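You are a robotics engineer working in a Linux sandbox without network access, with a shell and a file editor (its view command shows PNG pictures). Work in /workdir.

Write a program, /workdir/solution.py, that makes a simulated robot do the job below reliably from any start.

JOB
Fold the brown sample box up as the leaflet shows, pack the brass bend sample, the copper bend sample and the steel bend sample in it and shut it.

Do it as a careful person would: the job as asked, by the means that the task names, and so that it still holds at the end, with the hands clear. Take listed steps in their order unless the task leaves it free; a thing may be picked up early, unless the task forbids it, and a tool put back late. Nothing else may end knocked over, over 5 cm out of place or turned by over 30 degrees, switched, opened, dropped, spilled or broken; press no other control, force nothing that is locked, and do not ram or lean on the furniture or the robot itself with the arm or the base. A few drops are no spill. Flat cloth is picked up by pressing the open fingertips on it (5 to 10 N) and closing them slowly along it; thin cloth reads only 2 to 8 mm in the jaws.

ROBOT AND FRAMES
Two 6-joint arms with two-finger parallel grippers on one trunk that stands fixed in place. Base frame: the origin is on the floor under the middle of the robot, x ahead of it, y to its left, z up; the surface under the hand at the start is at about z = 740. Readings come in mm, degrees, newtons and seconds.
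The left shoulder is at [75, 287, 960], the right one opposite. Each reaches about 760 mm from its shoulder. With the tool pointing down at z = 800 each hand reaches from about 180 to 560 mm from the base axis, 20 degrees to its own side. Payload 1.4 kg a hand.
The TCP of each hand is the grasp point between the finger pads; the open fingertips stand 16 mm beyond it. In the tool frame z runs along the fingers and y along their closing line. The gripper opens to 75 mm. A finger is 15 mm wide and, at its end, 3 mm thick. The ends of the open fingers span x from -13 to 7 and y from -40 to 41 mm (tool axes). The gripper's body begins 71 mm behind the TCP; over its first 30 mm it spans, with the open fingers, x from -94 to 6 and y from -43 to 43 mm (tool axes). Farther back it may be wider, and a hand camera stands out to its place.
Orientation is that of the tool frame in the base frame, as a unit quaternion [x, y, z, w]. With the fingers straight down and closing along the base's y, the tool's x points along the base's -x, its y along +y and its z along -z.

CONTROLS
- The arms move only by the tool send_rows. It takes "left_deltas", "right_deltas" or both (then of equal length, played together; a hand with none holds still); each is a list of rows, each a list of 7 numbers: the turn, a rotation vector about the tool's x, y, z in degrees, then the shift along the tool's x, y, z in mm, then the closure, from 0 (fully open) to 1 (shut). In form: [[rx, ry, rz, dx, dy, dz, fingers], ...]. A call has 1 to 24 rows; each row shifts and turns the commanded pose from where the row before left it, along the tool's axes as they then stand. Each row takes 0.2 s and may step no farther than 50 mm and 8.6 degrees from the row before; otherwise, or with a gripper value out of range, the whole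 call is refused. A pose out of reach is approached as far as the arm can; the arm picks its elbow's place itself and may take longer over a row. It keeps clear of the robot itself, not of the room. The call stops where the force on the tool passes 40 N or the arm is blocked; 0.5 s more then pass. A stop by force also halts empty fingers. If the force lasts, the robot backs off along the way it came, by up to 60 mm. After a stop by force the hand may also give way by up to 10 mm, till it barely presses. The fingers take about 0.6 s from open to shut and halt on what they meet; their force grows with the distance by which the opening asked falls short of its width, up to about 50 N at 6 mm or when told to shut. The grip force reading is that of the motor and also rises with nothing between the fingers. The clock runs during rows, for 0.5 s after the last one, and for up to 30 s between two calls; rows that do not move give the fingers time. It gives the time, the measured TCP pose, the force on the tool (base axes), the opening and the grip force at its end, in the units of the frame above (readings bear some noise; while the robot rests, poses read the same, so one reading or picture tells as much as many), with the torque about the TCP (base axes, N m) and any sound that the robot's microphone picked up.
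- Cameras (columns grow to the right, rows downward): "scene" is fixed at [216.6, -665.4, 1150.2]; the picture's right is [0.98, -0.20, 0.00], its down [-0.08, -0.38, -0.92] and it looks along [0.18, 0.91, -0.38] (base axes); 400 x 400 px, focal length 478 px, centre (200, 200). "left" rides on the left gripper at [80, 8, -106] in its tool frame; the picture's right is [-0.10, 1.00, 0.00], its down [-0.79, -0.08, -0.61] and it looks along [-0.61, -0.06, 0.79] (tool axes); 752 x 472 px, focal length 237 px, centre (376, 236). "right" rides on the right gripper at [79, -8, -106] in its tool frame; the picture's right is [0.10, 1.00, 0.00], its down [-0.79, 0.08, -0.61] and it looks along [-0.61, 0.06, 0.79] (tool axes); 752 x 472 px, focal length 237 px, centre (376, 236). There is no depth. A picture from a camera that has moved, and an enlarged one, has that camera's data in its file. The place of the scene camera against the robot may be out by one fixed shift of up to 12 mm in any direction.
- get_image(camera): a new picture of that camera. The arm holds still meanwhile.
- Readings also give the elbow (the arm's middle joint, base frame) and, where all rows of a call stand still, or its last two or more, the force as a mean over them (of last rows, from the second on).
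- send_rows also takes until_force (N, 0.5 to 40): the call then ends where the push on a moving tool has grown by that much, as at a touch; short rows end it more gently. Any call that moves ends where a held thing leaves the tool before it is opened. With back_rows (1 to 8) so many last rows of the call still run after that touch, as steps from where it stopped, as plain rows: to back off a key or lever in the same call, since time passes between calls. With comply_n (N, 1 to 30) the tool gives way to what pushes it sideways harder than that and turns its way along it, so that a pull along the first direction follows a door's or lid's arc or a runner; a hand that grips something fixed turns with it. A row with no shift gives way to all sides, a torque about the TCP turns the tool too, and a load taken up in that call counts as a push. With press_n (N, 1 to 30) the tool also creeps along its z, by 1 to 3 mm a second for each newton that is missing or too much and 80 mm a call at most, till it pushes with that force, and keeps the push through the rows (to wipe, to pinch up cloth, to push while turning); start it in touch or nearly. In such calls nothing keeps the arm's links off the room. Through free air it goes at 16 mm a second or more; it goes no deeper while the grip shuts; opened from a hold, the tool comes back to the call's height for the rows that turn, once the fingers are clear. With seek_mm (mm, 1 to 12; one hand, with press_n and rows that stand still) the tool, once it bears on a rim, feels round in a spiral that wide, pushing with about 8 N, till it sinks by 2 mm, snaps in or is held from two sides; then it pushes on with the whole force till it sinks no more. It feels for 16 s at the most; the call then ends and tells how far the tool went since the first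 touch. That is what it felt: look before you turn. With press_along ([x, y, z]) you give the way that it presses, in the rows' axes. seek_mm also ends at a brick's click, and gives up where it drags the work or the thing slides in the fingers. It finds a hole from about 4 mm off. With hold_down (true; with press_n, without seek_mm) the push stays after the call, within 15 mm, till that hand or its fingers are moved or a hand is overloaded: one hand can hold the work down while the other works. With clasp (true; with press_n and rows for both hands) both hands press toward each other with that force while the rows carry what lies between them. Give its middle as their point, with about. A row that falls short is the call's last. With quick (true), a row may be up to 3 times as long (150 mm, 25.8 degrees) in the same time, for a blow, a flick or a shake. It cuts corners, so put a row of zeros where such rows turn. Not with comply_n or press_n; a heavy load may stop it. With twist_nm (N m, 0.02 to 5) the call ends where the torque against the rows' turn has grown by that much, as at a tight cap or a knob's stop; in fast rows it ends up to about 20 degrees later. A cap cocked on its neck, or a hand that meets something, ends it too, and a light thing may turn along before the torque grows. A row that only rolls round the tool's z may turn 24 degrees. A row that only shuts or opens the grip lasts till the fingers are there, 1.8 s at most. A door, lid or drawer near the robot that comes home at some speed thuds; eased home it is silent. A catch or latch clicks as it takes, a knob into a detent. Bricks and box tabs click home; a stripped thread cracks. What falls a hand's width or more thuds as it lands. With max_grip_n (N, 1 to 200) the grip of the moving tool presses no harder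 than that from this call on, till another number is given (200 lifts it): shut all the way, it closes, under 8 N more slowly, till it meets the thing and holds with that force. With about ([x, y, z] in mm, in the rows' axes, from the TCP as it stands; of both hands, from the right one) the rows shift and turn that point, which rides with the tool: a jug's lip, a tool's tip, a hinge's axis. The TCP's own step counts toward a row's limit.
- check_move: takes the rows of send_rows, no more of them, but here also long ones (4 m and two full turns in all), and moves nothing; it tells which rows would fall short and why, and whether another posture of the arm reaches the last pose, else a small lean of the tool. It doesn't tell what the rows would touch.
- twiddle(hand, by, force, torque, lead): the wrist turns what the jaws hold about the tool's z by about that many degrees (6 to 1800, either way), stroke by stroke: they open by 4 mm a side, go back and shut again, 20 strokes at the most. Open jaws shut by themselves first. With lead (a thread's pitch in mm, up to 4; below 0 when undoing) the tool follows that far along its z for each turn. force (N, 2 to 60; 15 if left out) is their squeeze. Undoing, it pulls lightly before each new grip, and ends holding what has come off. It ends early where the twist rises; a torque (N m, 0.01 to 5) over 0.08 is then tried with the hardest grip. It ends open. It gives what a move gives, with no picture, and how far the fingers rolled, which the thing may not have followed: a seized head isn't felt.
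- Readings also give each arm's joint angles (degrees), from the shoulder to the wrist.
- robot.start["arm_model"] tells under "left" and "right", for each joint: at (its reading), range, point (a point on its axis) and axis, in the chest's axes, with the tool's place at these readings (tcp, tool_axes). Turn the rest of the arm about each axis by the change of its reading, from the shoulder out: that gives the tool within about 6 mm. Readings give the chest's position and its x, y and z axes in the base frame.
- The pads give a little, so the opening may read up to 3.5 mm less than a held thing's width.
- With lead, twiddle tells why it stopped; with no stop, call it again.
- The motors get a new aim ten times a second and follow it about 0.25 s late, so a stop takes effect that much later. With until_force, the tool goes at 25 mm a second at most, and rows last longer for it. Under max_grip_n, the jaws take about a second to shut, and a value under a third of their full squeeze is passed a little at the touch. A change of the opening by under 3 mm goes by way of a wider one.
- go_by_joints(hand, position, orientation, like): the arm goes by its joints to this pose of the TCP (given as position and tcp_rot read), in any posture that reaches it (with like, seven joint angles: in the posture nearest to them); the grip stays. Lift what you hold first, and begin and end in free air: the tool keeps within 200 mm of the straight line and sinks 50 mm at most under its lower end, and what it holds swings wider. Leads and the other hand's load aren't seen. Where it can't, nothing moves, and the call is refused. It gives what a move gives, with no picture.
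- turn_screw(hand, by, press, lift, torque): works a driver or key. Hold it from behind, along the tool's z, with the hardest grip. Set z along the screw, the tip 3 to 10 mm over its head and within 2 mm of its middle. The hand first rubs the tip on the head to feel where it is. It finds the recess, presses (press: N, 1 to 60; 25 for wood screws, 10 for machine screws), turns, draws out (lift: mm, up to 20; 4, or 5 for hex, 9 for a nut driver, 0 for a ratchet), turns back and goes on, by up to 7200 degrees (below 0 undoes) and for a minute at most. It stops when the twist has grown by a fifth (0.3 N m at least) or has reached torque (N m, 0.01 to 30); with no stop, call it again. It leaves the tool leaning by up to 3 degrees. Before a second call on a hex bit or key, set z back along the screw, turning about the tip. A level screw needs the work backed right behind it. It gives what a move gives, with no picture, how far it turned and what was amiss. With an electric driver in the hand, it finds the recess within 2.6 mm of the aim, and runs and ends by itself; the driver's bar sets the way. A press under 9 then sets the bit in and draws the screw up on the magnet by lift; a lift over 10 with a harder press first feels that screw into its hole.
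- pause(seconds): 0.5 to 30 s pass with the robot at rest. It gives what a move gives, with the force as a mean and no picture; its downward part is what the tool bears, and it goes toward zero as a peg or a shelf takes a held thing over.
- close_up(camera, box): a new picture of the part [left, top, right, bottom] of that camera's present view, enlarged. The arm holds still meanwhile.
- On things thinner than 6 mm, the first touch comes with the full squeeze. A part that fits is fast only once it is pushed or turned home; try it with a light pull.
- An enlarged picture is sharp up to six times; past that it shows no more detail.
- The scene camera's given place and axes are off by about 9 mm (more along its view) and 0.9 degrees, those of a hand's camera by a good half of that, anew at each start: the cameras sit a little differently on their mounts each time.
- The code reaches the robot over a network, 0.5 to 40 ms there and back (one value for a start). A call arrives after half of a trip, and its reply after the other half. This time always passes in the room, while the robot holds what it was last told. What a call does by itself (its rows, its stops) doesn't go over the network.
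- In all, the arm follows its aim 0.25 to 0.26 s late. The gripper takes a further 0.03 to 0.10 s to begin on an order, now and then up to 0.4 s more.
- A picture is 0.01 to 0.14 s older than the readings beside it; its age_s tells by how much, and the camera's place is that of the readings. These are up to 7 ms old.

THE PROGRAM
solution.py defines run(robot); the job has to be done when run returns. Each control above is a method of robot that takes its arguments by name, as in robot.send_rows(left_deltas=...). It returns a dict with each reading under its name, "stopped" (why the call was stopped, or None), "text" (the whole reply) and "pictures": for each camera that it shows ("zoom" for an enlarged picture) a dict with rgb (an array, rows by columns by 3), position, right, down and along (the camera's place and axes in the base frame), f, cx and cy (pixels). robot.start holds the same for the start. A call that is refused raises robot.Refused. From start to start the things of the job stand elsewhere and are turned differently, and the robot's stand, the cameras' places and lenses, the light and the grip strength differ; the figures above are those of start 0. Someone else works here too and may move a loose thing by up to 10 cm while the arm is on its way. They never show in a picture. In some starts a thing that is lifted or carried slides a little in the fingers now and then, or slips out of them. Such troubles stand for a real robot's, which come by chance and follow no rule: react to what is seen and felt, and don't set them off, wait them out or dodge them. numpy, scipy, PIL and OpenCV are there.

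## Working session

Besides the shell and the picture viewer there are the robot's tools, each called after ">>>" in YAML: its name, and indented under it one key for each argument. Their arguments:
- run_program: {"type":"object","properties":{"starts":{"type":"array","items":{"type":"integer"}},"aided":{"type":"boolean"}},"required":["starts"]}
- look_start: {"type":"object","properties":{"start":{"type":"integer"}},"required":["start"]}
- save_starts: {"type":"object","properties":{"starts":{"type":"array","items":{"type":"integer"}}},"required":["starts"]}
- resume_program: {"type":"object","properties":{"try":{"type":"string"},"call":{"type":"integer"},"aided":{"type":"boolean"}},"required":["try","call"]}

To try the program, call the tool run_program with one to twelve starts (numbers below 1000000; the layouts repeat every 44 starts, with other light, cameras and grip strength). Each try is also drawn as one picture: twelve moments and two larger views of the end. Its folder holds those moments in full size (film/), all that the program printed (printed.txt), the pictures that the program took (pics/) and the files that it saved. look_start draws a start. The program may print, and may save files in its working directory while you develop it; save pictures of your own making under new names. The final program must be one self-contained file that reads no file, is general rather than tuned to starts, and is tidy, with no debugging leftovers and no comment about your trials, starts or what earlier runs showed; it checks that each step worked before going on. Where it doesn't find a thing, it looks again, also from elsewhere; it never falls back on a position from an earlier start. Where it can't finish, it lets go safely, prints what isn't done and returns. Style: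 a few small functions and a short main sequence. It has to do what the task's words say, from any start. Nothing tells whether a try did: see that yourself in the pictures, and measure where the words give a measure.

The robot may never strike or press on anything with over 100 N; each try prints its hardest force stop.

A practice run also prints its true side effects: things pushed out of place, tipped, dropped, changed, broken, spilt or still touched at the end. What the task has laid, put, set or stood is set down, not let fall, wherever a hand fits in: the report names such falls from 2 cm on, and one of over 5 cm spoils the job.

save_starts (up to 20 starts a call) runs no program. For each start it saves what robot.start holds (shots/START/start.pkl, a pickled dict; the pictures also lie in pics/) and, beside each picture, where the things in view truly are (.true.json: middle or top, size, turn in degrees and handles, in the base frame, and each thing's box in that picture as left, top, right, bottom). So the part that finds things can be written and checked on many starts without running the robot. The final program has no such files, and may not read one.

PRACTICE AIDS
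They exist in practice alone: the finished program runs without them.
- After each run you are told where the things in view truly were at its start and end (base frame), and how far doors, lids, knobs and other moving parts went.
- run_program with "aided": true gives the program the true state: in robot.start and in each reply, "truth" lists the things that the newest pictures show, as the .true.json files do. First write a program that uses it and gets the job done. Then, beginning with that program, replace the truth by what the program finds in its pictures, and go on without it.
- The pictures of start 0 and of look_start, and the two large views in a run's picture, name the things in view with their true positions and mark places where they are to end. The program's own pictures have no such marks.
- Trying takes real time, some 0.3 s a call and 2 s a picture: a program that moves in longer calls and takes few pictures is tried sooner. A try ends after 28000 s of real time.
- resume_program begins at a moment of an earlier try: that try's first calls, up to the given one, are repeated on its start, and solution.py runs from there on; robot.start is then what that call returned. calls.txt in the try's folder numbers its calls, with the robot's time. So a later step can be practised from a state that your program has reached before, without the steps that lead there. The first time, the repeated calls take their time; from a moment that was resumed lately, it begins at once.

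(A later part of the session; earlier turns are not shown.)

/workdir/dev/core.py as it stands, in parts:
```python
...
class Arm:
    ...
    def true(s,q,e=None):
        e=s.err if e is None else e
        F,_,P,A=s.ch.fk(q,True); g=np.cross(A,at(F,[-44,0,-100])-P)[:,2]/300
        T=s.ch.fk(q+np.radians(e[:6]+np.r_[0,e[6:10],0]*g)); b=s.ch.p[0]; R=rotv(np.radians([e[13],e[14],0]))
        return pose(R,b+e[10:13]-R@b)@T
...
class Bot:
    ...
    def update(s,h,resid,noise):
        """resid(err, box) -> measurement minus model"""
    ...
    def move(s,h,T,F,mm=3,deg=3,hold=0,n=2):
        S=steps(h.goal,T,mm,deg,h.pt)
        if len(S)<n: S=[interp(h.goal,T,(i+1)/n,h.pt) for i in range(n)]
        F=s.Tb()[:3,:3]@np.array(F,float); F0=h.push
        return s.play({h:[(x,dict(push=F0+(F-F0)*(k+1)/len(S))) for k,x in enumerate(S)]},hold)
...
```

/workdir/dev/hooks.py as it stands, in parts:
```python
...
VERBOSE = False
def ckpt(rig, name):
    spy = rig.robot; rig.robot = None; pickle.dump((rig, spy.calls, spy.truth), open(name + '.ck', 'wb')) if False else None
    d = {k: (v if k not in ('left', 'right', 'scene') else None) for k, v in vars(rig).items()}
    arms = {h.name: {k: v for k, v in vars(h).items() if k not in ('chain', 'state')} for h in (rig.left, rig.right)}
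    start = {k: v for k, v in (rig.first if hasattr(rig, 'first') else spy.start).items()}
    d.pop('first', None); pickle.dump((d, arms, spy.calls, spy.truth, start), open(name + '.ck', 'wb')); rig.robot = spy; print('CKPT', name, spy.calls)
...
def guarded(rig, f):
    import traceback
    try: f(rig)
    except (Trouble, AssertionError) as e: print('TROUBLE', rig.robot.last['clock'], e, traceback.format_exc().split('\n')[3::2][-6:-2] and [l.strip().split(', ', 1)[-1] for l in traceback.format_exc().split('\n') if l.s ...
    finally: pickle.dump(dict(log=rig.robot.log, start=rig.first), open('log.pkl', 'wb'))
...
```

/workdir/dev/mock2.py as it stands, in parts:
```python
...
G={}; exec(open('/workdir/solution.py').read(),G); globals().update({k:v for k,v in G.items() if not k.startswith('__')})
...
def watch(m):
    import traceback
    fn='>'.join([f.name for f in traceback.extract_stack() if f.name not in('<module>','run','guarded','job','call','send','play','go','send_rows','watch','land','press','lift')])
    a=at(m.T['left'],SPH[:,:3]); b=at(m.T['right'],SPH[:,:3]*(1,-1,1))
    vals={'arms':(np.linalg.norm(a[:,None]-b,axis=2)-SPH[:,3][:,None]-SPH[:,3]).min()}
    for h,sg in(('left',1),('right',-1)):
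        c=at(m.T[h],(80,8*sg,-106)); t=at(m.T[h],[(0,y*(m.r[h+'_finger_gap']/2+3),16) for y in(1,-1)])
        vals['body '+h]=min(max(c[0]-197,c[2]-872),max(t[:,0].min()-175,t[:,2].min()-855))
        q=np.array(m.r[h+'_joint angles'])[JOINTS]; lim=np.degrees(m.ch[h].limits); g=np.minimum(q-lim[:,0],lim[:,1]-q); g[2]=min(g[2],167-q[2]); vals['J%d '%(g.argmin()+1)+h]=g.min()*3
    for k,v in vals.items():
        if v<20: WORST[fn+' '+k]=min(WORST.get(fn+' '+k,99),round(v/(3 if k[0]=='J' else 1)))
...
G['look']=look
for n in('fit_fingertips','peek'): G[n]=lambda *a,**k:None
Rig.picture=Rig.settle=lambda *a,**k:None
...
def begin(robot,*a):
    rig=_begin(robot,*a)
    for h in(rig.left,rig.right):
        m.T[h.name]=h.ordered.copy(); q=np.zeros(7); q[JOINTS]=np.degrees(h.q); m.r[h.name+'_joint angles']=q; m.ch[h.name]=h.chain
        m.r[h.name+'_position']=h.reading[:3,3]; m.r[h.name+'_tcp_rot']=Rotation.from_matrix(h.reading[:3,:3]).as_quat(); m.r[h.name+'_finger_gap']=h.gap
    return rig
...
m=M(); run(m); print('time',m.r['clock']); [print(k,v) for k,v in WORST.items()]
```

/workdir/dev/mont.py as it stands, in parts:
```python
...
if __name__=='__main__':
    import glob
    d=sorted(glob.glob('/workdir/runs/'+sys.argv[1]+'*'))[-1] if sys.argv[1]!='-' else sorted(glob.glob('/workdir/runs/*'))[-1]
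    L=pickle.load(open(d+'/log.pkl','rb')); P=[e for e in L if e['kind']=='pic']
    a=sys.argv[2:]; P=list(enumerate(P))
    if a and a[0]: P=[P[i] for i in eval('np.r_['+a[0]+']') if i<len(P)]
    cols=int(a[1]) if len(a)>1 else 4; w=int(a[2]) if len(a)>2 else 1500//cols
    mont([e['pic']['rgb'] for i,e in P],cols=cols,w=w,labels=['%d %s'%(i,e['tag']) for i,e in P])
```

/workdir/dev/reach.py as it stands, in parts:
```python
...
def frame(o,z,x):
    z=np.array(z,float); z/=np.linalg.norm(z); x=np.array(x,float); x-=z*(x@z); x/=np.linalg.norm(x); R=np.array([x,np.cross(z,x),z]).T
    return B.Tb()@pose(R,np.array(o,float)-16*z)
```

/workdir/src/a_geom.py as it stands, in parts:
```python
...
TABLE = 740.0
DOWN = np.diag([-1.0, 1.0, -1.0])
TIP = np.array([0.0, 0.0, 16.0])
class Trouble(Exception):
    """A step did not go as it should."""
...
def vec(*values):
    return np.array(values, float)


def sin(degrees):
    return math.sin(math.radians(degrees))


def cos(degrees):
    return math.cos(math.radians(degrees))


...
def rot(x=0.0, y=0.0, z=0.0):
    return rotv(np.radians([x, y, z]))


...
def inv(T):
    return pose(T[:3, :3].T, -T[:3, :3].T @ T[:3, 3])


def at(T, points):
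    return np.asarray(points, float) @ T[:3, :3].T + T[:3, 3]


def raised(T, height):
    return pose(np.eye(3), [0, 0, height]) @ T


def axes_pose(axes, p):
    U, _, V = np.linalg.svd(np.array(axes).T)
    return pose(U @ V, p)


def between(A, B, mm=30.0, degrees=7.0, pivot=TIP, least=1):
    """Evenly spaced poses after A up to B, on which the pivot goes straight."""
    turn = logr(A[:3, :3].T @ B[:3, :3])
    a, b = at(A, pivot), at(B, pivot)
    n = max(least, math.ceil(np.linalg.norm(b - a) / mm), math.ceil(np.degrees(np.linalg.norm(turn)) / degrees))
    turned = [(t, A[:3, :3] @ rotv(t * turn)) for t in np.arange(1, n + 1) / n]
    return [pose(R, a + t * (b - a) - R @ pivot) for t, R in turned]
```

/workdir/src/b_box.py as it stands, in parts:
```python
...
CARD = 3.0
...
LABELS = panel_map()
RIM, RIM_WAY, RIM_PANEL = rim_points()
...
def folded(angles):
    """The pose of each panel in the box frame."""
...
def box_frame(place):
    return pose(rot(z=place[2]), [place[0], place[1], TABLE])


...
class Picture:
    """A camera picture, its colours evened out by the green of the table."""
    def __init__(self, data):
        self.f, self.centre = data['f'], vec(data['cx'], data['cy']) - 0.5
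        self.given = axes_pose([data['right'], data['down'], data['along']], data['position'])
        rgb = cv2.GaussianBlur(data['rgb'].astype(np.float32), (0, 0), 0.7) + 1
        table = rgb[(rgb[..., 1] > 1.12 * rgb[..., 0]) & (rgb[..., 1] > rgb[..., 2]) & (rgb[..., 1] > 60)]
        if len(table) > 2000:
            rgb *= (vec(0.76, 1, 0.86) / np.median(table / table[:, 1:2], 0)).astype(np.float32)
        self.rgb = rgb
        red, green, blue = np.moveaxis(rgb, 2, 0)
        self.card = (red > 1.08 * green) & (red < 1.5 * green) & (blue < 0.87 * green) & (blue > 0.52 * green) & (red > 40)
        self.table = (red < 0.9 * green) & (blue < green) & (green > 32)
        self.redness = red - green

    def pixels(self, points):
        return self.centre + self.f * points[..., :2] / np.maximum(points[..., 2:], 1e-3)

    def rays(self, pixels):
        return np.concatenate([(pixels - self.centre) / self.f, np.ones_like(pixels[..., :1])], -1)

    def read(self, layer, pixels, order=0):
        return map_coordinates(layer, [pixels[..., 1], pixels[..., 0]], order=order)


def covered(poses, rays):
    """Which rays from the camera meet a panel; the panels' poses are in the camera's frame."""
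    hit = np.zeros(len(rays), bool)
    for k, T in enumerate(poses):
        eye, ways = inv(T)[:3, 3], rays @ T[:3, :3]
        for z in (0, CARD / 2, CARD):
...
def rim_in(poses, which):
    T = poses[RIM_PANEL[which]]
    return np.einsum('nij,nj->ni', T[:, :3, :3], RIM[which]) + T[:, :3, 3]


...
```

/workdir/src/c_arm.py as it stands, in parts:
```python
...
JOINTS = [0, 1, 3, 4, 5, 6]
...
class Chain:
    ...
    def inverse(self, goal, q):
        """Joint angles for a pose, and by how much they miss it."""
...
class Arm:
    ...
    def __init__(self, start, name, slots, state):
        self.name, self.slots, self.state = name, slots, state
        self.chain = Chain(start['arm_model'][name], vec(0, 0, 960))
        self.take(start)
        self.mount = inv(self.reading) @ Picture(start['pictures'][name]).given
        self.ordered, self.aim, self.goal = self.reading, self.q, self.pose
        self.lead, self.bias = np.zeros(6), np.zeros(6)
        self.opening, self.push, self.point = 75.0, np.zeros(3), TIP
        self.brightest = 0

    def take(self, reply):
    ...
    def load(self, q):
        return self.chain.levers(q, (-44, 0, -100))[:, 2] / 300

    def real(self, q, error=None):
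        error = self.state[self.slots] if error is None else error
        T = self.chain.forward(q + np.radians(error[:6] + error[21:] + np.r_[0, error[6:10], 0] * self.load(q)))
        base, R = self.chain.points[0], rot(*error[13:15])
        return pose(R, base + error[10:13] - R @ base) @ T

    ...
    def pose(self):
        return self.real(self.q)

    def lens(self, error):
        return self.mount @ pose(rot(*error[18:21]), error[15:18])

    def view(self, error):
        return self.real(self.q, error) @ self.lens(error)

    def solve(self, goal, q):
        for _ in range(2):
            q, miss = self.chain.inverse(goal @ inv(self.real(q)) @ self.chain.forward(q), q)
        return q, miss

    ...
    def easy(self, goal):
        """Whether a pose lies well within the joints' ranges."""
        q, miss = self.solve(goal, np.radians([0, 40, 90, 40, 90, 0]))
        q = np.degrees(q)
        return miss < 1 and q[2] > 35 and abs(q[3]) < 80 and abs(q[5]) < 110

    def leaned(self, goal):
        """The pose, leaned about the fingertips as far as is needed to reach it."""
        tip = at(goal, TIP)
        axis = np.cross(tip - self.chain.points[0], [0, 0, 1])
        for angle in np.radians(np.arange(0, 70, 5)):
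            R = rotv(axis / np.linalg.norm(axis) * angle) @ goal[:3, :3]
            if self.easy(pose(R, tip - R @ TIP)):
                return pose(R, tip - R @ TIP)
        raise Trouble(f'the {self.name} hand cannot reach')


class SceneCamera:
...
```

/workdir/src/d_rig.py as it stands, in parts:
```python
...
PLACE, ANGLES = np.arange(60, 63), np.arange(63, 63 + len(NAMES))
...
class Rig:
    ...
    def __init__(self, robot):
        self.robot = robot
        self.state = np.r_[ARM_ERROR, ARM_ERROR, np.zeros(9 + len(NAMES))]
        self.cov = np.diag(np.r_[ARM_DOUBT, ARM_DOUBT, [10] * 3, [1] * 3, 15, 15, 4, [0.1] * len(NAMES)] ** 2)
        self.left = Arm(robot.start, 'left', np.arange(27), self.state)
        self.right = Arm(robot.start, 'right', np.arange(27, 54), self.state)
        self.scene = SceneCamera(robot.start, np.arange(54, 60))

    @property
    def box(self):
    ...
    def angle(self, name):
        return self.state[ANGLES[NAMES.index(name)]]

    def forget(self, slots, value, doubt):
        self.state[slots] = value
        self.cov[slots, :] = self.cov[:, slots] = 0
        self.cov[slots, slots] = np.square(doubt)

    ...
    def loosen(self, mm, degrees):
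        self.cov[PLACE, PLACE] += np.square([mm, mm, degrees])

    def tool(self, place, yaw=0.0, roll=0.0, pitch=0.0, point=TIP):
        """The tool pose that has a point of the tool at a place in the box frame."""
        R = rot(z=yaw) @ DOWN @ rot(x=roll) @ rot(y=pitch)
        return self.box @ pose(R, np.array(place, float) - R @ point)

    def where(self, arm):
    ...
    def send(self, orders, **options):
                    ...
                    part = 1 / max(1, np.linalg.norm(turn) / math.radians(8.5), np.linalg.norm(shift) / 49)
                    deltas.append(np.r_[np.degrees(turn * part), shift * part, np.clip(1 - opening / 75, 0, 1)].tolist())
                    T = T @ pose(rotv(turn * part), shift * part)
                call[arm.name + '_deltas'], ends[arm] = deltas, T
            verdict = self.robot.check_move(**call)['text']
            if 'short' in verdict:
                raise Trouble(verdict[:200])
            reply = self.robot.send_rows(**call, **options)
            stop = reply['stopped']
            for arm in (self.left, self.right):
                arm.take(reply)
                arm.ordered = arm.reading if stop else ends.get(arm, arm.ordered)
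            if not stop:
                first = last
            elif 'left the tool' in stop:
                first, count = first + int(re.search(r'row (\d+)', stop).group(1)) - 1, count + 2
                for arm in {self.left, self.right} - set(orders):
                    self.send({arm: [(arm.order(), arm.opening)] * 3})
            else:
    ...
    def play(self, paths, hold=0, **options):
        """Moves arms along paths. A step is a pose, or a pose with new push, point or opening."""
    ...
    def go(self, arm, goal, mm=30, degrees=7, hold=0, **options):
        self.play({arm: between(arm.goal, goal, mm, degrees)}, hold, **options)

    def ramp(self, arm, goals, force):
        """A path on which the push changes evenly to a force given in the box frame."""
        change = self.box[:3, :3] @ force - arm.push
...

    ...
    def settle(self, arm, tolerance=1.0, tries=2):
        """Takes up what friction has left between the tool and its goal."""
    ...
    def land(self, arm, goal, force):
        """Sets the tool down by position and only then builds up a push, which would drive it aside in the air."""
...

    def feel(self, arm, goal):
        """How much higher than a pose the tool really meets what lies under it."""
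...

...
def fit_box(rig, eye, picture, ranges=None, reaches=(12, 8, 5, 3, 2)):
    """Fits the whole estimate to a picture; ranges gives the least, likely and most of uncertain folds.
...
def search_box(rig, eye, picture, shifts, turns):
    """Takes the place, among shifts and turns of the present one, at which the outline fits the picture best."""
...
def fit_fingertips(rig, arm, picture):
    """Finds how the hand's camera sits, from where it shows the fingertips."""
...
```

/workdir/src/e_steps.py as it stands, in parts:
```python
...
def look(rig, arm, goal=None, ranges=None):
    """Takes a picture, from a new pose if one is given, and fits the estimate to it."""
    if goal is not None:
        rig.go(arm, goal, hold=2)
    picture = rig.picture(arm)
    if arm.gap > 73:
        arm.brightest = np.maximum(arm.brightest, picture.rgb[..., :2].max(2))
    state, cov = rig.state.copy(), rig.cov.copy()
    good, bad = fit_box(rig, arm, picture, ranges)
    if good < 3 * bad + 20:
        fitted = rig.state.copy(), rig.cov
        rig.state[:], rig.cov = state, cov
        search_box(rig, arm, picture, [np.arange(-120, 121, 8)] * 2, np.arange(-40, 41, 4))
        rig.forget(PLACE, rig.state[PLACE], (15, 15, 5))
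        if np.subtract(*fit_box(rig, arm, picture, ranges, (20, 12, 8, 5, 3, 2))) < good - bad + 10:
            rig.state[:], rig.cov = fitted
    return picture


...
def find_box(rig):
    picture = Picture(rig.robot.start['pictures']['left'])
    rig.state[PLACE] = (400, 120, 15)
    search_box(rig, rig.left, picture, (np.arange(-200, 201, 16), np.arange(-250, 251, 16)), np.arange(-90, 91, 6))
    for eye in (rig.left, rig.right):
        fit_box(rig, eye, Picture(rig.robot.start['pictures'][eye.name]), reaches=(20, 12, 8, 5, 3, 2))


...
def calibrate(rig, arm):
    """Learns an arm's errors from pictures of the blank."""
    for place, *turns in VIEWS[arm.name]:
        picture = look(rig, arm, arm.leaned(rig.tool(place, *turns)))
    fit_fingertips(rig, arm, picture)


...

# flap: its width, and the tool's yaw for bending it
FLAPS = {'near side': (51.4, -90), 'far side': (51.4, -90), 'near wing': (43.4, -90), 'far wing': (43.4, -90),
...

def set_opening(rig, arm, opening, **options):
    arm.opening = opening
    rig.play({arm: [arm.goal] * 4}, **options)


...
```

View /tmp/m.png

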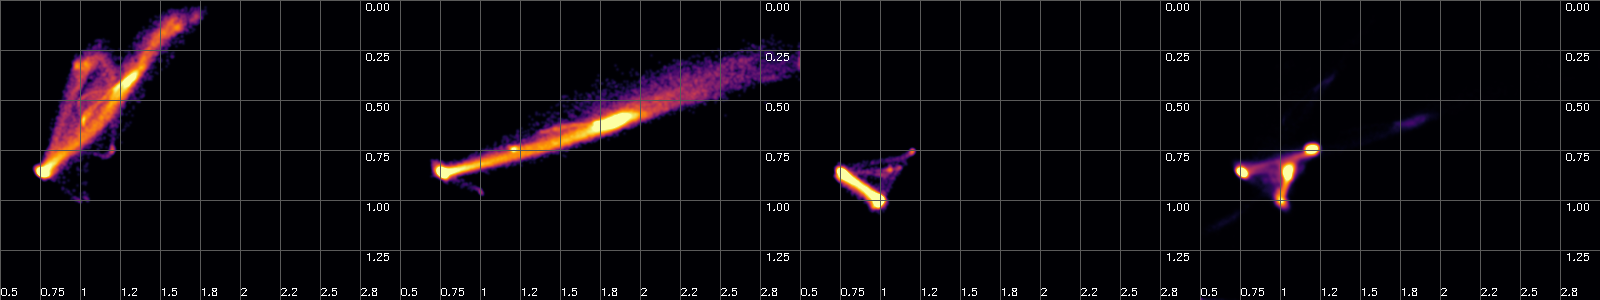

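```bash
cd /workdir; cp -r src dev/src_067; python3 - <<'E'
import re
p='src/b_box.py'; s=open(p).read()
s=s.replace("""        self.redness = red - green
""","""        self.redness = red - green

    def metal(self, name):
        red, green, blue = np.moveaxis(self.rgb, 2, 0)
        yellowish = blue < 1.24 * green - 0.5 * red
        return {'brass': yellowish & (blue < 0.58 * green) & (red > 30), 'copper': ~yellowish & (red > 1.45 * green) & (red > 45),
                'steel': (blue > 0.93 * green) & (red > 0.87 * green) & (red < 1.12 * green) & (green > 30)}[name]
""")
s=s.replace("""        return map_coordinates(layer, [pixels[..., 1], pixels[..., 0]], order=order)
""","""        return map_coordinates(layer, [pixels[..., 1], pixels[..., 0]], order=order)

    def from_above(self, view, layer, grid, height=0.0):
        \"\"\"A layer of the picture, laid onto a level grid of places; 0 where the camera doesn't see them well.\"\"\"
        points = at(inv(view), np.insert(grid, 2, TABLE + height, -1))
        seen = (points[..., 2] > 30) & (np.linalg.norm(points, axis=-1) < 2.4 * (view[2, 3] - TABLE))
        return self.read(layer.astype(np.float32), self.pixels(points), 1) * seen
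""")
open(p,'w').write(s)
p='src/c_arm.py'; s=open(p).read()
s=s.replace("""    def view(self, error):
        return self.real(self.q, error) @ self.lens(error)
""","""    def view(self, error, q=None):
        return self.real(self.q if q is None else q, error) @ self.lens(error)
""")
s=s.replace('''        """Whether a pose lies well within the joints' ranges."""
        q, miss = self.solve(goal, np.radians([0, 40, 90, 40, 90, 0]))
        q = np.degrees(q)
''','''        """Whether a pose lies well within the joints' ranges and clear of the robot's stand."""
        if any(x < 222 and z < 895 for x, _, z in at(goal, [self.mount[:3, 3], TIP])):
            return False
        q, miss = self.solve(goal, np.radians([0, 40, 90, 40, 90, 0]))
        q = np.degrees(q)
''')
s=s.replace('''    def leaned(self, goal):
        """The pose, leaned about the fingertips as far as is needed to reach it."""''','''    def bearing(self, place):
        x, y = place[:2] - self.chain.points[0, :2]
        return math.degrees(math.atan2(y, x))

    def distance(self, places):
        return np.linalg.norm(places[..., :2] - self.chain.points[0, :2], axis=-1)

    def leaned(self, goal):
        """The pose, leaned about the fingertips as far as is needed to reach it."""''')
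s=s.replace("np.arange(0, 70, 5)","np.arange(0, 76, 5)")
s=s.replace("""        self.ordered, self.aim, self.goal = self.reading, self.q, self.pose
        self.lead, self.bias = np.zeros(6), np.zeros(6)
        self.opening, self.push, self.point = 75.0, np.zeros(3), TIP
        self.brightest = 0
""","""        self.ordered, self.opening, self.point, self.brightest = self.reading, 75.0, TIP, 0
        self.relax()

    def relax(self):
        \"\"\"Drops all aims and pushes.\"\"\"
        self.aim, self.goal = self.q, self.pose
        self.lead, self.bias, self.push = np.zeros(6), np.zeros(6), np.zeros(3)
""")
open(p,'w').write(s)
p='src/a_geom.py'; s=open(p).read()
s=s.replace('''def between(A, B''','''def tool_pose(place, yaw=0.0, roll=0.0, pitch=0.0, point=TIP):
    """The pose of a tool that points down, then is turned and leaned, with a point of it at a place."""
    R = rot(z=yaw) @ DOWN @ rot(x=roll) @ rot(y=pitch)
    return pose(R, np.array(place, float) - R @ point)


def between(A, B''')
open(p,'w').write(s)
p='src/d_rig.py'; s=open(p).read()
s=s.replace('''    def tool(self, place, yaw=0.0, roll=0.0, pitch=0.0, point=TIP):
        """The tool pose that has a point of the tool at a place in the box frame."""
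        R = rot(z=yaw) @ DOWN @ rot(x=roll) @ rot(y=pitch)
        return self.box @ pose(R, np.array(place, float) - R @ point)
''','''    def tool(self, *arguments):
        """A tool pose given in the box frame."""
        return self.box @ tool_pose(*arguments)
''')
s=s.replace("""        self.scene = SceneCamera(robot.start, np.arange(54, 60))
""","""        self.scene = SceneCamera(robot.start, np.arange(54, 60))
        self.table, self.samples, self.clicks = None, {}, 0
""")
s=s.replace("""            stop = reply['stopped']
""","""            stop = reply['stopped']
            self.clicks += str(reply.get('heard')).count('click')
""")
open(p,'w').write(s)
E
cat > src/e_look.py <<'E'


# ---------------------------------------------------------------- looking round

def look(rig, arm, goal=None, ranges=None):
    """Takes a picture, from a new pose if one is given, and fits the estimate to it."""
    if goal is not None:
        rig.go(arm, goal, hold=2)
    picture = rig.picture(arm)
    if arm.gap > 73:
        arm.brightest = np.maximum(arm.brightest, picture.rgb[..., :2].max(2))
    state, cov = rig.state.copy(), rig.cov.copy()
    good, bad = fit_box(rig, arm, picture, ranges)
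    if good < 3 * bad + 20:
        fitted = rig.state.copy(), rig.cov
        rig.state[:], rig.cov = state, cov
        search_box(rig, arm, picture, [np.arange(-120, 121, 8)] * 2, np.arange(-40, 41, 4))
        rig.forget(PLACE, rig.state[PLACE], (15, 15, 5))
        if np.subtract(*fit_box(rig, arm, picture, ranges, (20, 12, 8, 5, 3, 2))) < good - bad + 10:
            rig.state[:], rig.cov = fitted
    return picture


def park(rig, arm):
    """Takes a hand up and out to its own side, open."""
    goal = tool_pose((300, 380 if arm is rig.left else -330, TABLE + 195))
    if np.linalg.norm((goal - arm.goal)[:3, 3]) > 20:
        rise = raised(arm.goal, max(0, TABLE + 100 - at(arm.goal, TIP)[2]))
        rig.play({arm: between(arm.goal, rise) + [(T, dict(opening=75, point=TIP)) for T in between(rise, goal, 40)]})


def find_box(rig):
    picture = Picture(rig.robot.start['pictures']['left'])
    rig.state[PLACE] = (400, 120, 15)
    search_box(rig, rig.left, picture, (np.arange(-200, 201, 16), np.arange(-250, 251, 16)), np.arange(-90, 91, 6))
    for eye in (rig.left, rig.right):
        fit_box(rig, eye, Picture(rig.robot.start['pictures'][eye.name]), reaches=(20, 12, 8, 5, 3, 2))


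# place of the fingertips in the box frame, yaw, roll and pitch
VIEWS = {'left': [((-20, 0, 130), 0, 0, 10), ((-20, 60, 70), -90, 15, 0), ((20, 40, 70), -90, -20, -10),
                  ((0, 230, 70), -80, 0, 0), ((0, 200, 70), 0, -15, 10)],
         'right': [((0, -60, 120), 10, 0, 0), ((-20, -60, 60), 70, -15, 0), ((20, -40, 60), 0, -35, 5),
                   ((20, -110, 60), 0, 15, -10), ((-30, -60, 70), -40, -10, 0)]}


def calibrate(rig, arm):
    """Learns an arm's errors from pictures of the blank."""
    for place, yaw, *lean in VIEWS[arm.name]:
        x, y, z = at(rig.box, place)
        bearing = arm.bearing(vec(x, y))
        goal = tool_pose((max(x, 290), y, z), np.clip(yaw + rig.state[PLACE[2]], bearing - 95, bearing + 95), *lean)
        picture = look(rig, arm, arm.leaned(goal))
    fit_fingertips(rig, arm, picture)


def sight(rig, arm, goal):
    """A picture from a pose, and where the camera then is."""
    arm.opening, arm.point = 75, TIP
    rig.go(arm, goal, hold=2)
    return rig.picture(arm), arm.view(rig.state[arm.slots])


def look_round(rig, arm, places):
    sights = [sight(rig, arm, arm.leaned(tool_pose((x, y, TABLE + 170), yaw))) for x, y, yaw in places]
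    park(rig, arm)
    return sights


LEFT_VIEWS = [(380, 400, 0), (300, 250, 0), (400, 130, -20)]
RIGHT_VIEWS = [(400, 40, 20), (300, -80, 60), (480, -130, 10), (330, -230, 0), (470, -290, -20)]
CELL = 4
GRID = np.moveaxis(np.mgrid[120:860:CELL, -560:700:CELL], 0, -1).astype(float)


def disc(radius):
    return cv2.getStructuringElement(cv2.MORPH_ELLIPSE, (2 * int(radius) + 1,) * 2)


def hull_of(mask):
    return cv2.fillConvexPoly(np.zeros(mask.shape, np.uint8), cv2.convexHull(cv2.findNonZero(mask.astype(np.uint8))), 1)


def largest(mask):
    labels = cv2.connectedComponents(mask.astype(np.uint8))[1]
    return labels == np.bincount(labels.ravel(), minlength=2)[1:].argmax() + 1


def depth_in(mask):
    """How far each cell lies inside a region; below zero outside it."""
    inner, outer = (cv2.distanceTransform((mask == side).astype(np.uint8), cv2.DIST_L2, 5) for side in (1, 0))
    return CELL * (inner - outer - 0.5 * np.sign(inner - outer))


class Table:
    """Where the table is, and how far it is free of the leaflet and whatever else stands at its back."""

    def __init__(self, rig, sights):
        green = sum(picture.from_above(view, picture.table, GRID) > 0.5 for picture, view in sights) > 0
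        cells = np.clip((at(inv(rig.box), np.insert(GRID, 2, TABLE, -1))[..., :2] + (140, 200)) * 4, 0, (1119, 2199)).astype(int)
        blank = cv2.dilate(LABELS[cells[..., 1], cells[..., 0]], disc(1)) > 0
        free = largest(cv2.morphologyEx((green | blank).astype(np.uint8), cv2.MORPH_OPEN, disc(2)))
        self.top = depth_in(hull_of(free & green & ~blank))
        for sample in rig.samples.values():
            free |= np.linalg.norm(GRID - sample[:2], axis=2) < 42
        free = cv2.morphologyEx(free.astype(np.uint8), cv2.MORPH_CLOSE, disc(2))
        self.free = depth_in(~largest((free == 0) & (GRID[..., 0] > 420)))

    @staticmethod
    def read(layer, places):
        return map_coordinates(layer, np.moveaxis((places[..., :2] - GRID[0, 0]) / CELL, -1, 0), order=1, mode='nearest')


# name: its width, and its place in the tray
SAMPLES = {'copper': (50, (28, 4)), 'brass': (32, (-32, -22)), 'steel': (36, (-32, 29))}


def spot_sample(name, sights, near=None):
    """The place where pictures show most of a metal's colour with table or card all round it, or None."""
    ring = (disc(12) - np.pad(disc(9), 3)).astype(np.float32)
    score = 0
    for picture, view in sights:
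        metal, ground = (picture.from_above(view, layer, GRID, 10) for layer in (picture.metal(name), picture.table | picture.card))
        score += cv2.GaussianBlur(metal, (0, 0), 3) * np.clip((cv2.filter2D(ground, -1, ring / ring.sum()) - 0.55) / 0.35, 0, 1)
    score *= GRID[..., 1] < 400 if near is None else np.linalg.norm(GRID - near[:2], axis=2) < 140
    return np.r_[GRID.reshape(-1, 2)[score.argmax()], 0] if score.max() > 0.15 else None


def sample_pose(name, picture, view, guess):
    """A sample's middle, and the direction of its length, along which most of its edges run."""
    grid = np.moveaxis(np.mgrid[-50:51, -50:51], 0, -1) + guess[:2]
    metal = picture.from_above(view, picture.metal(name), grid, 13) > 0.5
    metal = cv2.morphologyEx(metal.astype(np.uint8), cv2.MORPH_OPEN, disc(1))
    body = hull_of(largest(cv2.morphologyEx(metal, cv2.MORPH_CLOSE, disc(7))))
    dx, dy = np.gradient(picture.from_above(view, np.log(picture.rgb.sum(2)), grid, 13))
    edges = (dx + 1j * dy)[cv2.dilate(body, disc(2)) > 0]
    weight, way = np.minimum(abs(edges), 0.15) ** 2, np.angle(edges)
    yaw = np.angle((weight * np.exp(4j * way)).sum()) / 4
    across = (weight * np.cos(2 * (way - yaw))).sum() > 0
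    return np.r_[grid[body > 0].mean(0), math.degrees(yaw) + 90 * across]


def survey(rig):
    """Finds the blank, learns the arms' errors from it, maps the table and finds the samples."""
    find_box(rig)
    park(rig, rig.right)
    calibrate(rig, rig.left)
    sights = look_round(rig, rig.left, LEFT_VIEWS)
    calibrate(rig, rig.right)
    sights += look_round(rig, rig.right, RIGHT_VIEWS)
    found = {name: spot_sample(name, sights) for name in SAMPLES}
    rig.samples = {name: place for name, place in found.items() if place is not None}
    rig.table = Table(rig, sights)


def find_sample(rig, name):
    """Looks closely at a sample; where it isn't, looks over the whole table for it."""
    arm = rig.right
    for _ in range(4):
        guess = rig.samples.pop(name, None)
        guess = spot_sample(name, look_round(rig, arm, RIGHT_VIEWS)) if guess is None else guess
        if guess is None:
            continue
        bearing, reach = arm.bearing(guess), np.clip(arm.distance(guess) + 45, 300, 520)
        x, y = arm.chain.points[0, :2] + reach * vec(cos(bearing), sin(bearing))
        picture, view = sight(rig, arm, arm.leaned(tool_pose((max(x, 240), y, TABLE + 85), bearing)))
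        place = spot_sample(name, [(picture, view)], guess)
        if place is not None:
            rig.samples[name] = sample_pose(name, picture, view, place)
            if np.linalg.norm((place - guess)[:2]) < 30:
                return rig.samples[name]
    raise Trouble(f'the {name} sample is not to be seen')
E
python3 - <<'E'
s=open('/workdir/src/e_steps.py').read()
i=s.index("# flap: its width"); 
open('/workdir/src/g_fold.py','w').write("\n\n# ---------------------------------------------------------------- folding\n\n"+s[i:])
import os; os.remove('/workdir/src/e_steps.py')
E
cat > dev/y1.py <<'E'
def job(rig):
    t0 = time.time(); survey(rig); print(rig.robot.last['clock'], rig.state[PLACE], rig.robot.truth['brown sample box']['centre'])
    for n in SAMPLES:
        g = rig.samples.get(n); p = find_sample(rig, n); t = rig.robot.truth[n + ' bend sample']
        print(n, None if g is None else g[:2] - t['centre'][:2], p[:2] - t['centre'][:2], round((p[2] - t['yaw'] + 90) % 180 - 90))
    park(rig, rig.right); ckpt(rig, 'seen')
def run(robot): guarded(begin(robot), job)
E
cat > dev/t_s.py <<'E'
import pickle,sys,glob,json
for f in sorted(glob.glob('/workdir/src/[a-y]_*.py')): exec(open(f).read())
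for s in range(20):
    st=pickle.load(open(f'/workdir/shots/{s}/start.pkl','rb')); T={}
    for f in glob.glob(f'/workdir/shots/{s}/pics/*.true.json'): T.update({t['name']:t for t in json.load(open(f))['things']})
    S=[(P,P.given) for P in [Picture(st['pictures'][c]) for c in('left','right')]]; o=[]
    for n in SAMPLES:
        g=spot_sample(n,S); t=T[n+' bend sample']
        if g is None: o.append(n+' none'); continue
        p=sample_pose(n,*S[1],g) if spot_sample(n,S[1:],g) is not None else g
        o.append('%s %d,%d %d'%(n,*(p[:2]-t['centre'][:2]),(p[2]-t['yaw']+90)%180-90))
    print(s,*o,sep=' | ')
E
python3 dev/t_s.py
```

```text
0 | copper -26,-12 -2 | brass -14,-1 -5 | steel -19,-3 -4
1 | copper 0,2 -84 | brass -4,-1 4 | steel 0,13 5
2 | copper -4,3 0 | brass 0,1 -2 | steel -4,-1 0
3 | copper 0,0 2 | brass 3,7 3 | steel 5,0 1
4 | copper -5,-6 -3 | brass 0,-5 -3 | steel 2,-10 -2
5 | copper 5,4 -3 | brass 0,3 -2 | steel -8,4 8
6 | copper -18,-12 3 | brass -23,-3 9 | steel 16,-67 49
7 | copper 10,7 89 | brass 8,5 -2 | steel 11,7 -1
8 | copper -5,-9 -6 | brass 4,-16 -2 | steel -1,-3 -6
9 | copper -12,19 0 | brass -11,17 0 | steel -9,15 -1
10 | copper -34,-17 8 | brass -42,-5 -5 | steel -31,279 -74
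11 | copper -10,5 -1 | brass -9,0 -2 | steel 395,36 -43
12 | copper -22,-5 0 | brass -29,-12 0 | steel -45,-16 0
13 | copper -6,13 0 | brass -2,14 1 | steel 0,14 0
14 | copper 0,-13 0 | brass -4,-9 5 | steel 4,-7 -19
15 | copper 1,2 -2 | brass -1,5 -3 | steel 5,12 -3
16 | copper -9,-18 -3 | brass -1,-10 -3 | steel -2,-9 -3
17 | copper 5,7 -1 | brass 1,0 -2 | steel 6,3 -1
18 | copper 1,-13 0 | brass 3,-14 -5 | steel 105,167 -60
19 | copper 9,-11 1 | brass 13,-21 -1 | steel 7,-7 0
```

```bash
cd /workdir; cat > src/f_move.py <<'E'


# ---------------------------------------------------------------- moving things about

def set_opening(rig, arm, opening, **options):
    arm.opening = opening
    rig.play({arm: [arm.goal] * 4}, **options)


def slide(rig, ways, force, feeling=False):
    """Presses shut fingertips on something and draws it over the table; ways gives each hand's poses."""
    for arm, way in ways.items():
        arm.opening, arm.point = 0, TIP
        rig.go(arm, raised(way[0], 60), max_grip_n=20)
        if feeling:
            way[:] = [raised(T, rig.feel(arm, way[0], 22)) for T in way[:1]] * 0 or way
        rig.land(arm, way[0], (0, 0, -force))
    paths = {}
    for arm, way in ways.items():
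        steps = np.diff([at(T, TIP) for T in way], axis=0)
        pushes = 0.5 * force * steps / np.maximum(np.linalg.norm(steps, axis=1, keepdims=True), 0.5) - (0, 0, force)
        paths[arm] = [(way[0], dict(push=arm.push + t * (pushes[0] - arm.push))) for t in (0.3, 0.6, 0.8)]
        paths[arm] += [(T, dict(push=push)) for T, push in zip(way[1:], pushes)]
    rig.play(paths, 2)
    rig.play({arm: rig.ramp(arm, [arm.goal] * 4, np.zeros(3)) + between(arm.goal, raised(arm.goal, 60), 15) for arm in ways})


def passage(rig, target):
    """Places of the box on its way to a target."""
    change = target - rig.state[PLACE]
    return np.linspace(rig.state[PLACE], target, 3 + int((np.linalg.norm(change[:2]) + 3 * abs(change[2])) / 7))


def drag(rig, target):
    """Slides the blank: with one hand along, and with both where it must turn and they can reach it."""
    places = passage(rig, target)
    points = {rig.left: ((0, 190, CARD), -70), rig.right: ((0, -30, CARD), 90)}
    spots = {arm: np.array([at(box_frame(place), point) for place in places]) for arm, (point, _) in points.items()}
    if abs(places[0, 2] - target[2]) < 4 or any(min(p[:, 0].min() - 225, 590 - arm.distance(p).max(), Table.read(rig.table.top, p).min() - 15) < 0
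                                                for arm, p in spots.items()):
        places[:, 2] = places[0, 2]
        spots = {rig.left: np.array([at(box_frame(place), (0, 0, CARD)) for place in places])}
    ways = {}
    for arm, spot in spots.items():
        ends = [arm.leaned(tool_pose(p, points[arm][1], 0, -15)) for p in spot[[0, -1]]]
        turns = [ends[0]] + between(*ends, math.inf, math.inf, least=len(spot) - 1)
        ways[arm] = [pose(T[:3, :3], p - T[:3, :3] @ TIP) for T, p in zip(turns, spot)]
    slide(rig, ways, 12)
    rig.state[PLACE] = places[-1]
    park(rig, rig.right)
    rig.loosen(15, 6)
    overlook(rig)


def overlook(rig):
    """Finds the box again from high above."""
    arm = rig.left
    arm.opening, arm.point = 75, TIP
    x, y, _ = at(rig.box, (0, 20, 0))
    look(rig, arm, arm.leaned(tool_pose((max(x, 290), y, TABLE + 130), -70)))


# the least and most x, y and turn of the box at which both hands can fold it, and the best
WORK = vec(345, 90, -12), vec(435, 190, 12), vec(402, 140, 0)


def room(rig, places, finger):
    """By how many mm the box at each place, and a finger beside it, keep within what is allowed."""
    rim = rim_in(folded(rig.state[ANGLES]), np.arange(0, len(RIM), 10))
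    points = np.array([[-64, -80, 0], [-64, 230, 0], [0, -205, 0], finger, *rim])
    turned_by = np.exp(1j * np.radians(places[:, 2:]))
    spots = places[:, :1] + 1j * places[:, 1:2] + turned_by * (points[:, 0] + 1j * points[:, 1])
    spots = np.stack([spots.real, spots.imag], -1)
    margins = [Table.read(rig.table.top, spots[:, :3]), Table.read(rig.table.free, spots[:, 3:]) - 4, spots[:, 3:4, 0] - 250,
               (places - WORK[0]) * (1, 1, 2.5), (WORK[1] - places) * (1, 1, 2.5)]
    return np.hstack(margins).min(1)


def best_place(rig, finger):
    places = np.mgrid[345:436:4, 90:191:10, -12:13:2].reshape(3, -1).T.astype(float)
    margins = room(rig, places, finger)
    best = (np.minimum(margins, 14) - 0.05 * np.linalg.norm((places - WORK[2]) * (1, 0.5, 3), axis=1)).argmax()
    return places[best], margins[best]


def arrange(rig, finger, move=drag):
    """Moves the box, if need be, to where there is room to work on it with a finger at a place in the box frame."""
    for _ in range(5):
        target, margin = best_place(rig, finger)
        if room(rig, rig.state[None, PLACE], finger)[0] >= min(0, margin - 7):
            return
        for name in sorted(rig.samples, key=lambda name: rig.right.distance(rig.samples[name])):
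            clear_away(rig, name, passage(rig, target))
        move(rig, target)
    raise Trouble('the box does not go where there is room for it')


def gap_to_box(spots, places):
    """How far spots lie from the flat blank, and from the room a hand needs before it, wherever it is among these places."""
    gaps = []
    for place in places:
        inside = at(inv(box_frame(place)), np.insert(spots[..., :2], 2, TABLE, -1))[..., None, :2]
        outside = np.maximum(vec((-131, -140), (-77, -195), (-5, -280)) - inside, inside - vec((131, 335), (77, 0), (50, 0)))
        gaps.append(np.linalg.norm(np.maximum(outside, 0), axis=-1).min(-1))
    return np.min(gaps, 0)


def free_spots(rig, name, places):
    """Spots on the table to set a sample aside, the best first."""
    spots = GRID[::2, ::2].reshape(-1, 2)
    far = rig.right.distance(spots)
    margins = [gap_to_box(spots, [*places[::4], places[-1], best_place(rig, (-140, 0, 0))[0]]) - 45, Table.read(rig.table.top, spots) - 35,
               Table.read(rig.table.free, spots) - 35, 530 - far, far - 240, spots[:, 0] - 255]
    margins += [np.linalg.norm(spots - other[:2], axis=1) - 65 for key, other in rig.samples.items() if key != name]
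    score = np.minimum(np.min(margins, 0), 18) - 0.03 * np.linalg.norm(spots - rig.samples[name][:2], axis=1)
    return spots[np.argsort(-score)[:150]]


def grasp_for(arm, sample, pitches):
    """A pose that takes a sample by its two long walls, and its pitch; None where there is none."""
    for pitch in pitches:
        for roll in (0, -10, 10):
            for yaw in sorted(sample[2] + 180 * np.arange(-2, 3), key=lambda yaw: abs(yaw - arm.bearing(sample)))[:2]:
                goal = tool_pose((*sample[:2], TABLE + 3), yaw, roll, pitch)
                if arm.easy(goal) and arm.easy(raised(goal, 45)):
                    return goal, pitch
    return None


def take(rig, name, goal):
    arm = rig.right
    arm.opening, arm.point = min(SAMPLES[name][0] + 24, 72), TIP
    rig.go(arm, raised(goal, 55))
    rig.go(arm, raised(goal, 25), hold=2)
    rig.settle(arm, 2)
    height = rig.feel(arm, goal)
    if height < 8:
        rig.go(arm, raised(goal, height + 5), hold=1)
        rig.settle(arm, 1.5)
        set_opening(rig, arm, 0, max_grip_n=30)
    note2(rig, arm, name, height)
    rig.go(arm, raised(goal, 36), mm=10, hold=1)
    return height < 8 and arm.gap > 12


def put(rig, goal, height):
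    """Carries what the right hand holds at a height and sets it down; False if it was lost on the way."""
    arm = rig.right
    rig.go(arm, raised(goal, height), mm=22, hold=1)
    rig.settle(arm, 1.5)
    held = arm.gap > 12
    if held:
        rig.go(arm, raised(goal, 14), mm=12, hold=1)
        rig.settle(arm, 1.5)
        rig.go(arm, raised(goal, -3), mm=4, hold=2)
        held = arm.gap > 12
        set_opening(rig, arm, arm.gap + 12)
    rig.go(arm, raised(goal, 75), mm=15)
    return held


def rake(rig, sample, spot):
    """Draws a sample toward a spot with the fingertips pressed on it."""
    arm, way = rig.right, spot - sample[:2]
    start = vec(*(sample[:2] - 4 * way / np.linalg.norm(way)), TABLE + 12)
    first = arm.leaned(tool_pose(start, arm.bearing(start) + 70))
    last = pose(np.eye(3), (*way, 0)) @ first
    slide(rig, {arm: [first] + between(first, last, 7, least=2)}, 5)


def clear_away(rig, name, places):
    """Sets a sample aside if it lies in the box's way, or where it can't be taken so that it goes into the tray."""
    arm = rig.right
    for _ in range(6):
        sample = rig.samples.get(name)
        if sample is not None and gap_to_box(sample, places) > 42:
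            return
        park(rig, rig.left)
        set_aside(rig, name, find_sample(rig, name), places)
    raise Trouble(f'the {name} sample stays in the way')


def set_aside(rig, name, sample, places):
    arm, spots = rig.right, free_spots(rig, name, places)
    grasp = grasp_for(arm, sample, (-15, -28, 0, 20))
    if grasp is None:
        rake(rig, sample, spots[0])
        rig.samples[name] = np.r_[spots[0], 0]
    elif take(rig, name, grasp[0]):
        goals = (tool_pose((*spot, TABLE + 3), yaw, 0, grasp[1]) for spot in spots for yaw in (arm.bearing(spot), 80))
        goal = next((goal for goal in goals if arm.easy(goal) and arm.easy(raised(goal, 40))), grasp[0])
        if put(rig, goal, 36):
            rig.samples[name] = np.r_[at(goal, TIP)[:2], 0]
    find_sample(rig, name)


def in_tray(rig, sample):
    return at(inv(rig.box), (*sample[:2], TABLE))[:2]


def pack(rig, name):
    """Lays a sample in its place in the tray."""
    arm, slot = rig.right, vec(*SAMPLES[name][1], CARD + 3)
    for _ in range(8):
        sample = find_sample(rig, name)
        place = abs(in_tray(rig, sample))
        if (place < (42, 40)).all():
            return
        grasp = grasp_for(arm, sample, (-15, -28))
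        if (place < 80).all():
            rake(rig, sample, at(rig.box, slot)[:2])
            rig.samples[name] = np.r_[at(rig.box, slot)[:2], 0]
        elif grasp is None:
            set_aside(rig, name, sample, rig.state[None, PLACE])
        else:
            rig.loosen(3, 2)
            look(rig, arm, rig.tool((-20, -110, 100), 0, -10, -10))
            if take(rig, name, grasp[0]):
                u, v = in_tray(rig, sample)
                brink = vec(u, v) * min(1, max(130 / abs(u), 135 / abs(v)) if 0 else 1 / max(abs(u) / 135, abs(v) / 140))
                for height in (36, 72):
                    rig.go(arm, arm.leaned(rig.tool((*brink, height), 0, 0, grasp[1])), mm=22)
                if put(rig, rig.tool(slot, 0, 0, grasp[1]), 66):
                    rig.samples[name] = np.r_[at(rig.box, slot)[:2], 0]
    raise Trouble(f'the {name} sample is not packed')
E
python3 - <<'E'
p='/workdir/src/f_move.py'; s=open(p).read()
s=s.replace("""        if feeling:
            way[:] = [raised(T, rig.feel(arm, way[0], 22)) for T in way[:1]] * 0 or way
""","").replace("force, feeling=False","force")
s=s.replace("min(1, max(130 / abs(u), 135 / abs(v)) if 0 else 1 / max(abs(u) / 135, abs(v) / 140))","min(1, 140 / place.max())")
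open(p,'w').write(s)
p='/workdir/src/g_fold.py'; s=open(p).read()
import re
def drop(s,name):
    return re.sub(r'\ndef %s\(.*?\n\n\n'%name,'\n',s,count=1,flags=re.S)
for n in ('pinch','hold','release','sweep','set_opening'): s=drop(s,n)
open(p,'w').write(s)
E
grep -n "^def " src/g_fold.py | tr '\n' ' '; cat >> dev/hooks.py <<'E'
def note2(rig, arm, name, height): print('%.0f take' % rig.robot.last['clock'], name, 'h%.0f g%.0f' % (height, arm.gap))
def tbox(rig): t = rig.robot.truth.get('brown sample box'); return vec(*t['centre'][:2], t['yaw']) if t else vec(0, 0, 0)
_find_sample, _drag, _rake = find_sample, drag, rake
def find_sample(rig, name):
    p = _find_sample(rig, name); t = rig.robot.truth.get(name + ' bend sample')
    if t:
        e = np.r_[p[:2] - t['centre'][:2] - (rig.state[PLACE] - tbox(rig))[:2], (p[2] - t['yaw'] + 90) % 180 - 90]
        if VERBOSE or abs(e).max() > 6 or t['tilt'] > 10: print('  saw', name, p.round(), 'err', e.round(), 'tilt', t['tilt'])
    return p
def drag(rig, target):
    a = rig.state[PLACE]; _drag(rig, target); print('%.0f drag' % rig.robot.last['clock'], a.round(), '>', target, '=', rig.state[PLACE].round(), tbox(rig))
def rake(rig, sample, spot): print('%.0f rake' % rig.robot.last['clock'], sample.round(), spot.round()); _rake(rig, sample, spot)
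E
cat > dev/y1.py <<'E'
def job(rig):
    survey(rig); print(rig.robot.last['clock'], rig.state[PLACE].round(), tbox(rig), *[n + str(p[:2]) for n, p in rig.samples.items()]); ckpt(rig, 'seen')
    print(*[best_place(rig, f) for f in ((142, 0, 0), (-140, 0, 0))])
    arrange(rig, (142, 0, 0))
    for n in SAMPLES:
        if grasp_for(rig.right, find_sample(rig, n), (-15, -28)) is None: set_aside(rig, n, rig.samples[n], rig.state[None, PLACE])
    park(rig, rig.right); print(*[n + str(p.round()) for n, p in rig.samples.items()]); ckpt(rig, 'placed')
def run(robot): guarded(begin(robot), job)
E
python3 - <<'E'
p='/workdir/dev/mock2.py'; s=open(p).read()
s=s.replace("for n in('fit_fingertips','peek')","""TR={}
import glob
for f in glob.glob(f'/workdir/shots/{s}/pics/*.true.json'): TR.update({t['name']:t for t in json.load(open(f))['things']})
POS={n:np.r_[TR[n+' bend sample']['centre'][:2],TR[n+' bend sample']['yaw']] for n in SAMPLES}; SEEN={}
def sight(rig,arm,goal):
    arm.opening,arm.point=75,TIP; rig.go(arm,goal,hold=2); P=Picture(st['pictures'][arm.name]); return P,arm.view(rig.state[arm.slots],arm.chain.inverse(axes_pose(np.eye(3),0*TIP) if 0 else pose(Rotation.from_quat(st[arm.name+'_tcp_rot']).as_matrix(),st[arm.name+'_position']),np.radians(np.array(st[arm.name+'_joint angles'])[JOINTS]))[0])
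G['sight']=sight
G['spot_sample']=lambda n,S,near=None: POS[n] if near is None else near
G['sample_pose']=lambda n,P,V,g: np.r_[g[:2],POS[n][2]] if np.allclose(g[:2],POS[n][:2]) else np.r_[g[:2],60]
_take=G['take']
def take(rig,n,g): _take(rig,n,g); m.r['right_finger_gap']=rig.right.gap=30; return True
_put=G['put']
def put(rig,g,h): _put(rig,g,h); return True
G['take'],G['put']=take,put
for n in('fit_fingertips','peek')""")
s=s.replace("'play','go'","'play','go','slide','feel','_drag','_rake','_find_sample'")
open(p,'w').write(s)
E
sh dev/mk2 y1; for s in 2 10 17 18 19 11; do echo "== $s"; python3 dev/mock2.py $s 2>&1 | grep -v CKPT | cut -c1-180 | tail -14; done
```

```text
10:def flap(name): 17:def look_at_flap(rig, arm, name, limits): 25:def curl(rig, arm, name, most): 75:def fold_ear(rig, arm, name, most): 103:def on_arc(centre, radius, angle, force, dip=0): 109:def scoop_front(rig, arm): 132:def straddle(rig, arm, name): 141:def regrip(rig, arm, opening, hold=0, **options): 150:def front_step(rig, place, force, roll, gap): 155:def raise_front(rig, arm): 169:def level_front(rig, arm): 175:def lock_front(rig, arm): 194:def rock(rig, arm, roll): 199:def grip_front(rig, arm): 210:def let_go(rig, arm, height=60): 216:def move_tray(rig, arm, target): 223:def lift_lid(rig, arm): 249:def turned(angle): 254:def lid_step(rig, angle, reach=80, gap=0, push=None): 265:def tuck_step(rig, v, z, force=0, roll=-22): 270:def shut_lid(rig, arm, helper): 290:def guide_tuck(rig, arm, helper): == 2
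  File "<string>", line 1445, in guarded
  File "<string>", line 1466, in job
  File "<string>", line 1433, in ckpt
_pickle.PicklingError: Can't pickle <class 'Table'>: attribute lookup Table on builtins failed

During handling of the above exception, another exception occurred:

Traceback (most recent call last):
  File "/workdir/dev/mock2.py", line 60, in <module>
    m=M(); run(m); print('time',m.r['clock']); [print(k,v) for k,v in WORST.items()]
           ~~~^^^
  File "<string>", line 1472, in run
  File "<string>", line 1447, in guarded
AttributeError: 'NoneType' object has no attribute 'log'
== 10
  File "<string>", line 1445, in guarded
  File "<string>", line 1466, in job
  File "<string>", line 1433, in ckpt
_pickle.PicklingError: Can't pickle <class 'Table'>: attribute lookup Table on builtins failed

During handling of the above exception, another exception occurred:

Traceback (most recent call last):
  File "/workdir/dev/mock2.py", line 60, in <module>
    m=M(); run(m); print('time',m.r['clock']); [print(k,v) for k,v in WORST.items()]
           ~~~^^^
  File "<string>", line 1472, in run
  File "<string>", line 1447, in guarded
AttributeError: 'NoneType' object has no attribute 'log'
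== 17
  File "<string>", line 1445, in guarded
  File "<string>", line 1466, in job
  File "<string>", line 1433, in ckpt
_pickle.PicklingError: Can't pickle <class 'Table'>: attribute lookup Table on builtins failed

During handling of the above exception, another exception occurred:

Traceback (most recent call last):
  File "/workdir/dev/mock2.py", line 60, in <module>
    m=M(); run(m); print('time',m.r['clock']); [print(k,v) for k,v in WORST.items()]
           ~~~^^^
  File "<string>", line 1472, in run
  File "<string>", line 1447, in guarded
AttributeError: 'NoneType' object has no attribute 'log'
== 18
  File "<string>", line 1445, in guarded
  File "<string>", line 1466, in job
  File "<string>", line 1433, in ckpt
_pickle.PicklingError: Can't pickle <class 'Table'>: attribute lookup Table on builtins failed

During handling of the above exception, another exception occurred:

Traceback (most recent call last):
  File "/workdir/dev/mock2.py", line 60, in <module>
    m=M(); run(m); print('time',m.r['clock']); [print(k,v) for k,v in WORST.items()]
           ~~~^^^
  File "<string>", line 1472, in run
  File "<string>", line 1447, in guarded
AttributeError: 'NoneType' object has no attribute 'log'
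== 19
  File "<string>", line 1445, in guarded
  File "<string>", line 1466, in job
  File "<string>", line 1433, in ckpt
_pickle.PicklingError: Can't pickle <class 'Table'>: attribute lookup Table on builtins failed

During handling of the above exception, another exception occurred:

Traceback (most recent call last):
  File "/workdir/dev/mock2.py", line 60, in <module>
    m=M(); run(m); print('time',m.r['clock']); [print(k,v) for k,v in WORST.items()]
           ~~~^^^
  File "<string>", line 1472, in run
  File "<string>", line 1447, in guarded
AttributeError: 'NoneType' object has no attribute 'log'
== 11
  File "<string>", line 1445, in guarded
  File "<string>", line 1466, in job
  File "<string>", line 1433, in ckpt
_pickle.PicklingError: Can't pickle <class 'Table'>: attribute lookup Table on builtins failed

During handling of the above exception, another exception occurred:

Traceback (most recent call last):
  File "/workdir/dev/mock2.py", line 60, in <module>
    m=M(); run(m); print('time',m.r['clock']); [print(k,v) for k,v in WORST.items()]
           ~~~^^^
  File "<string>", line 1472, in run
  File "<string>", line 1447, in guarded
AttributeError: 'NoneType' object has no attribute 'log'
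```

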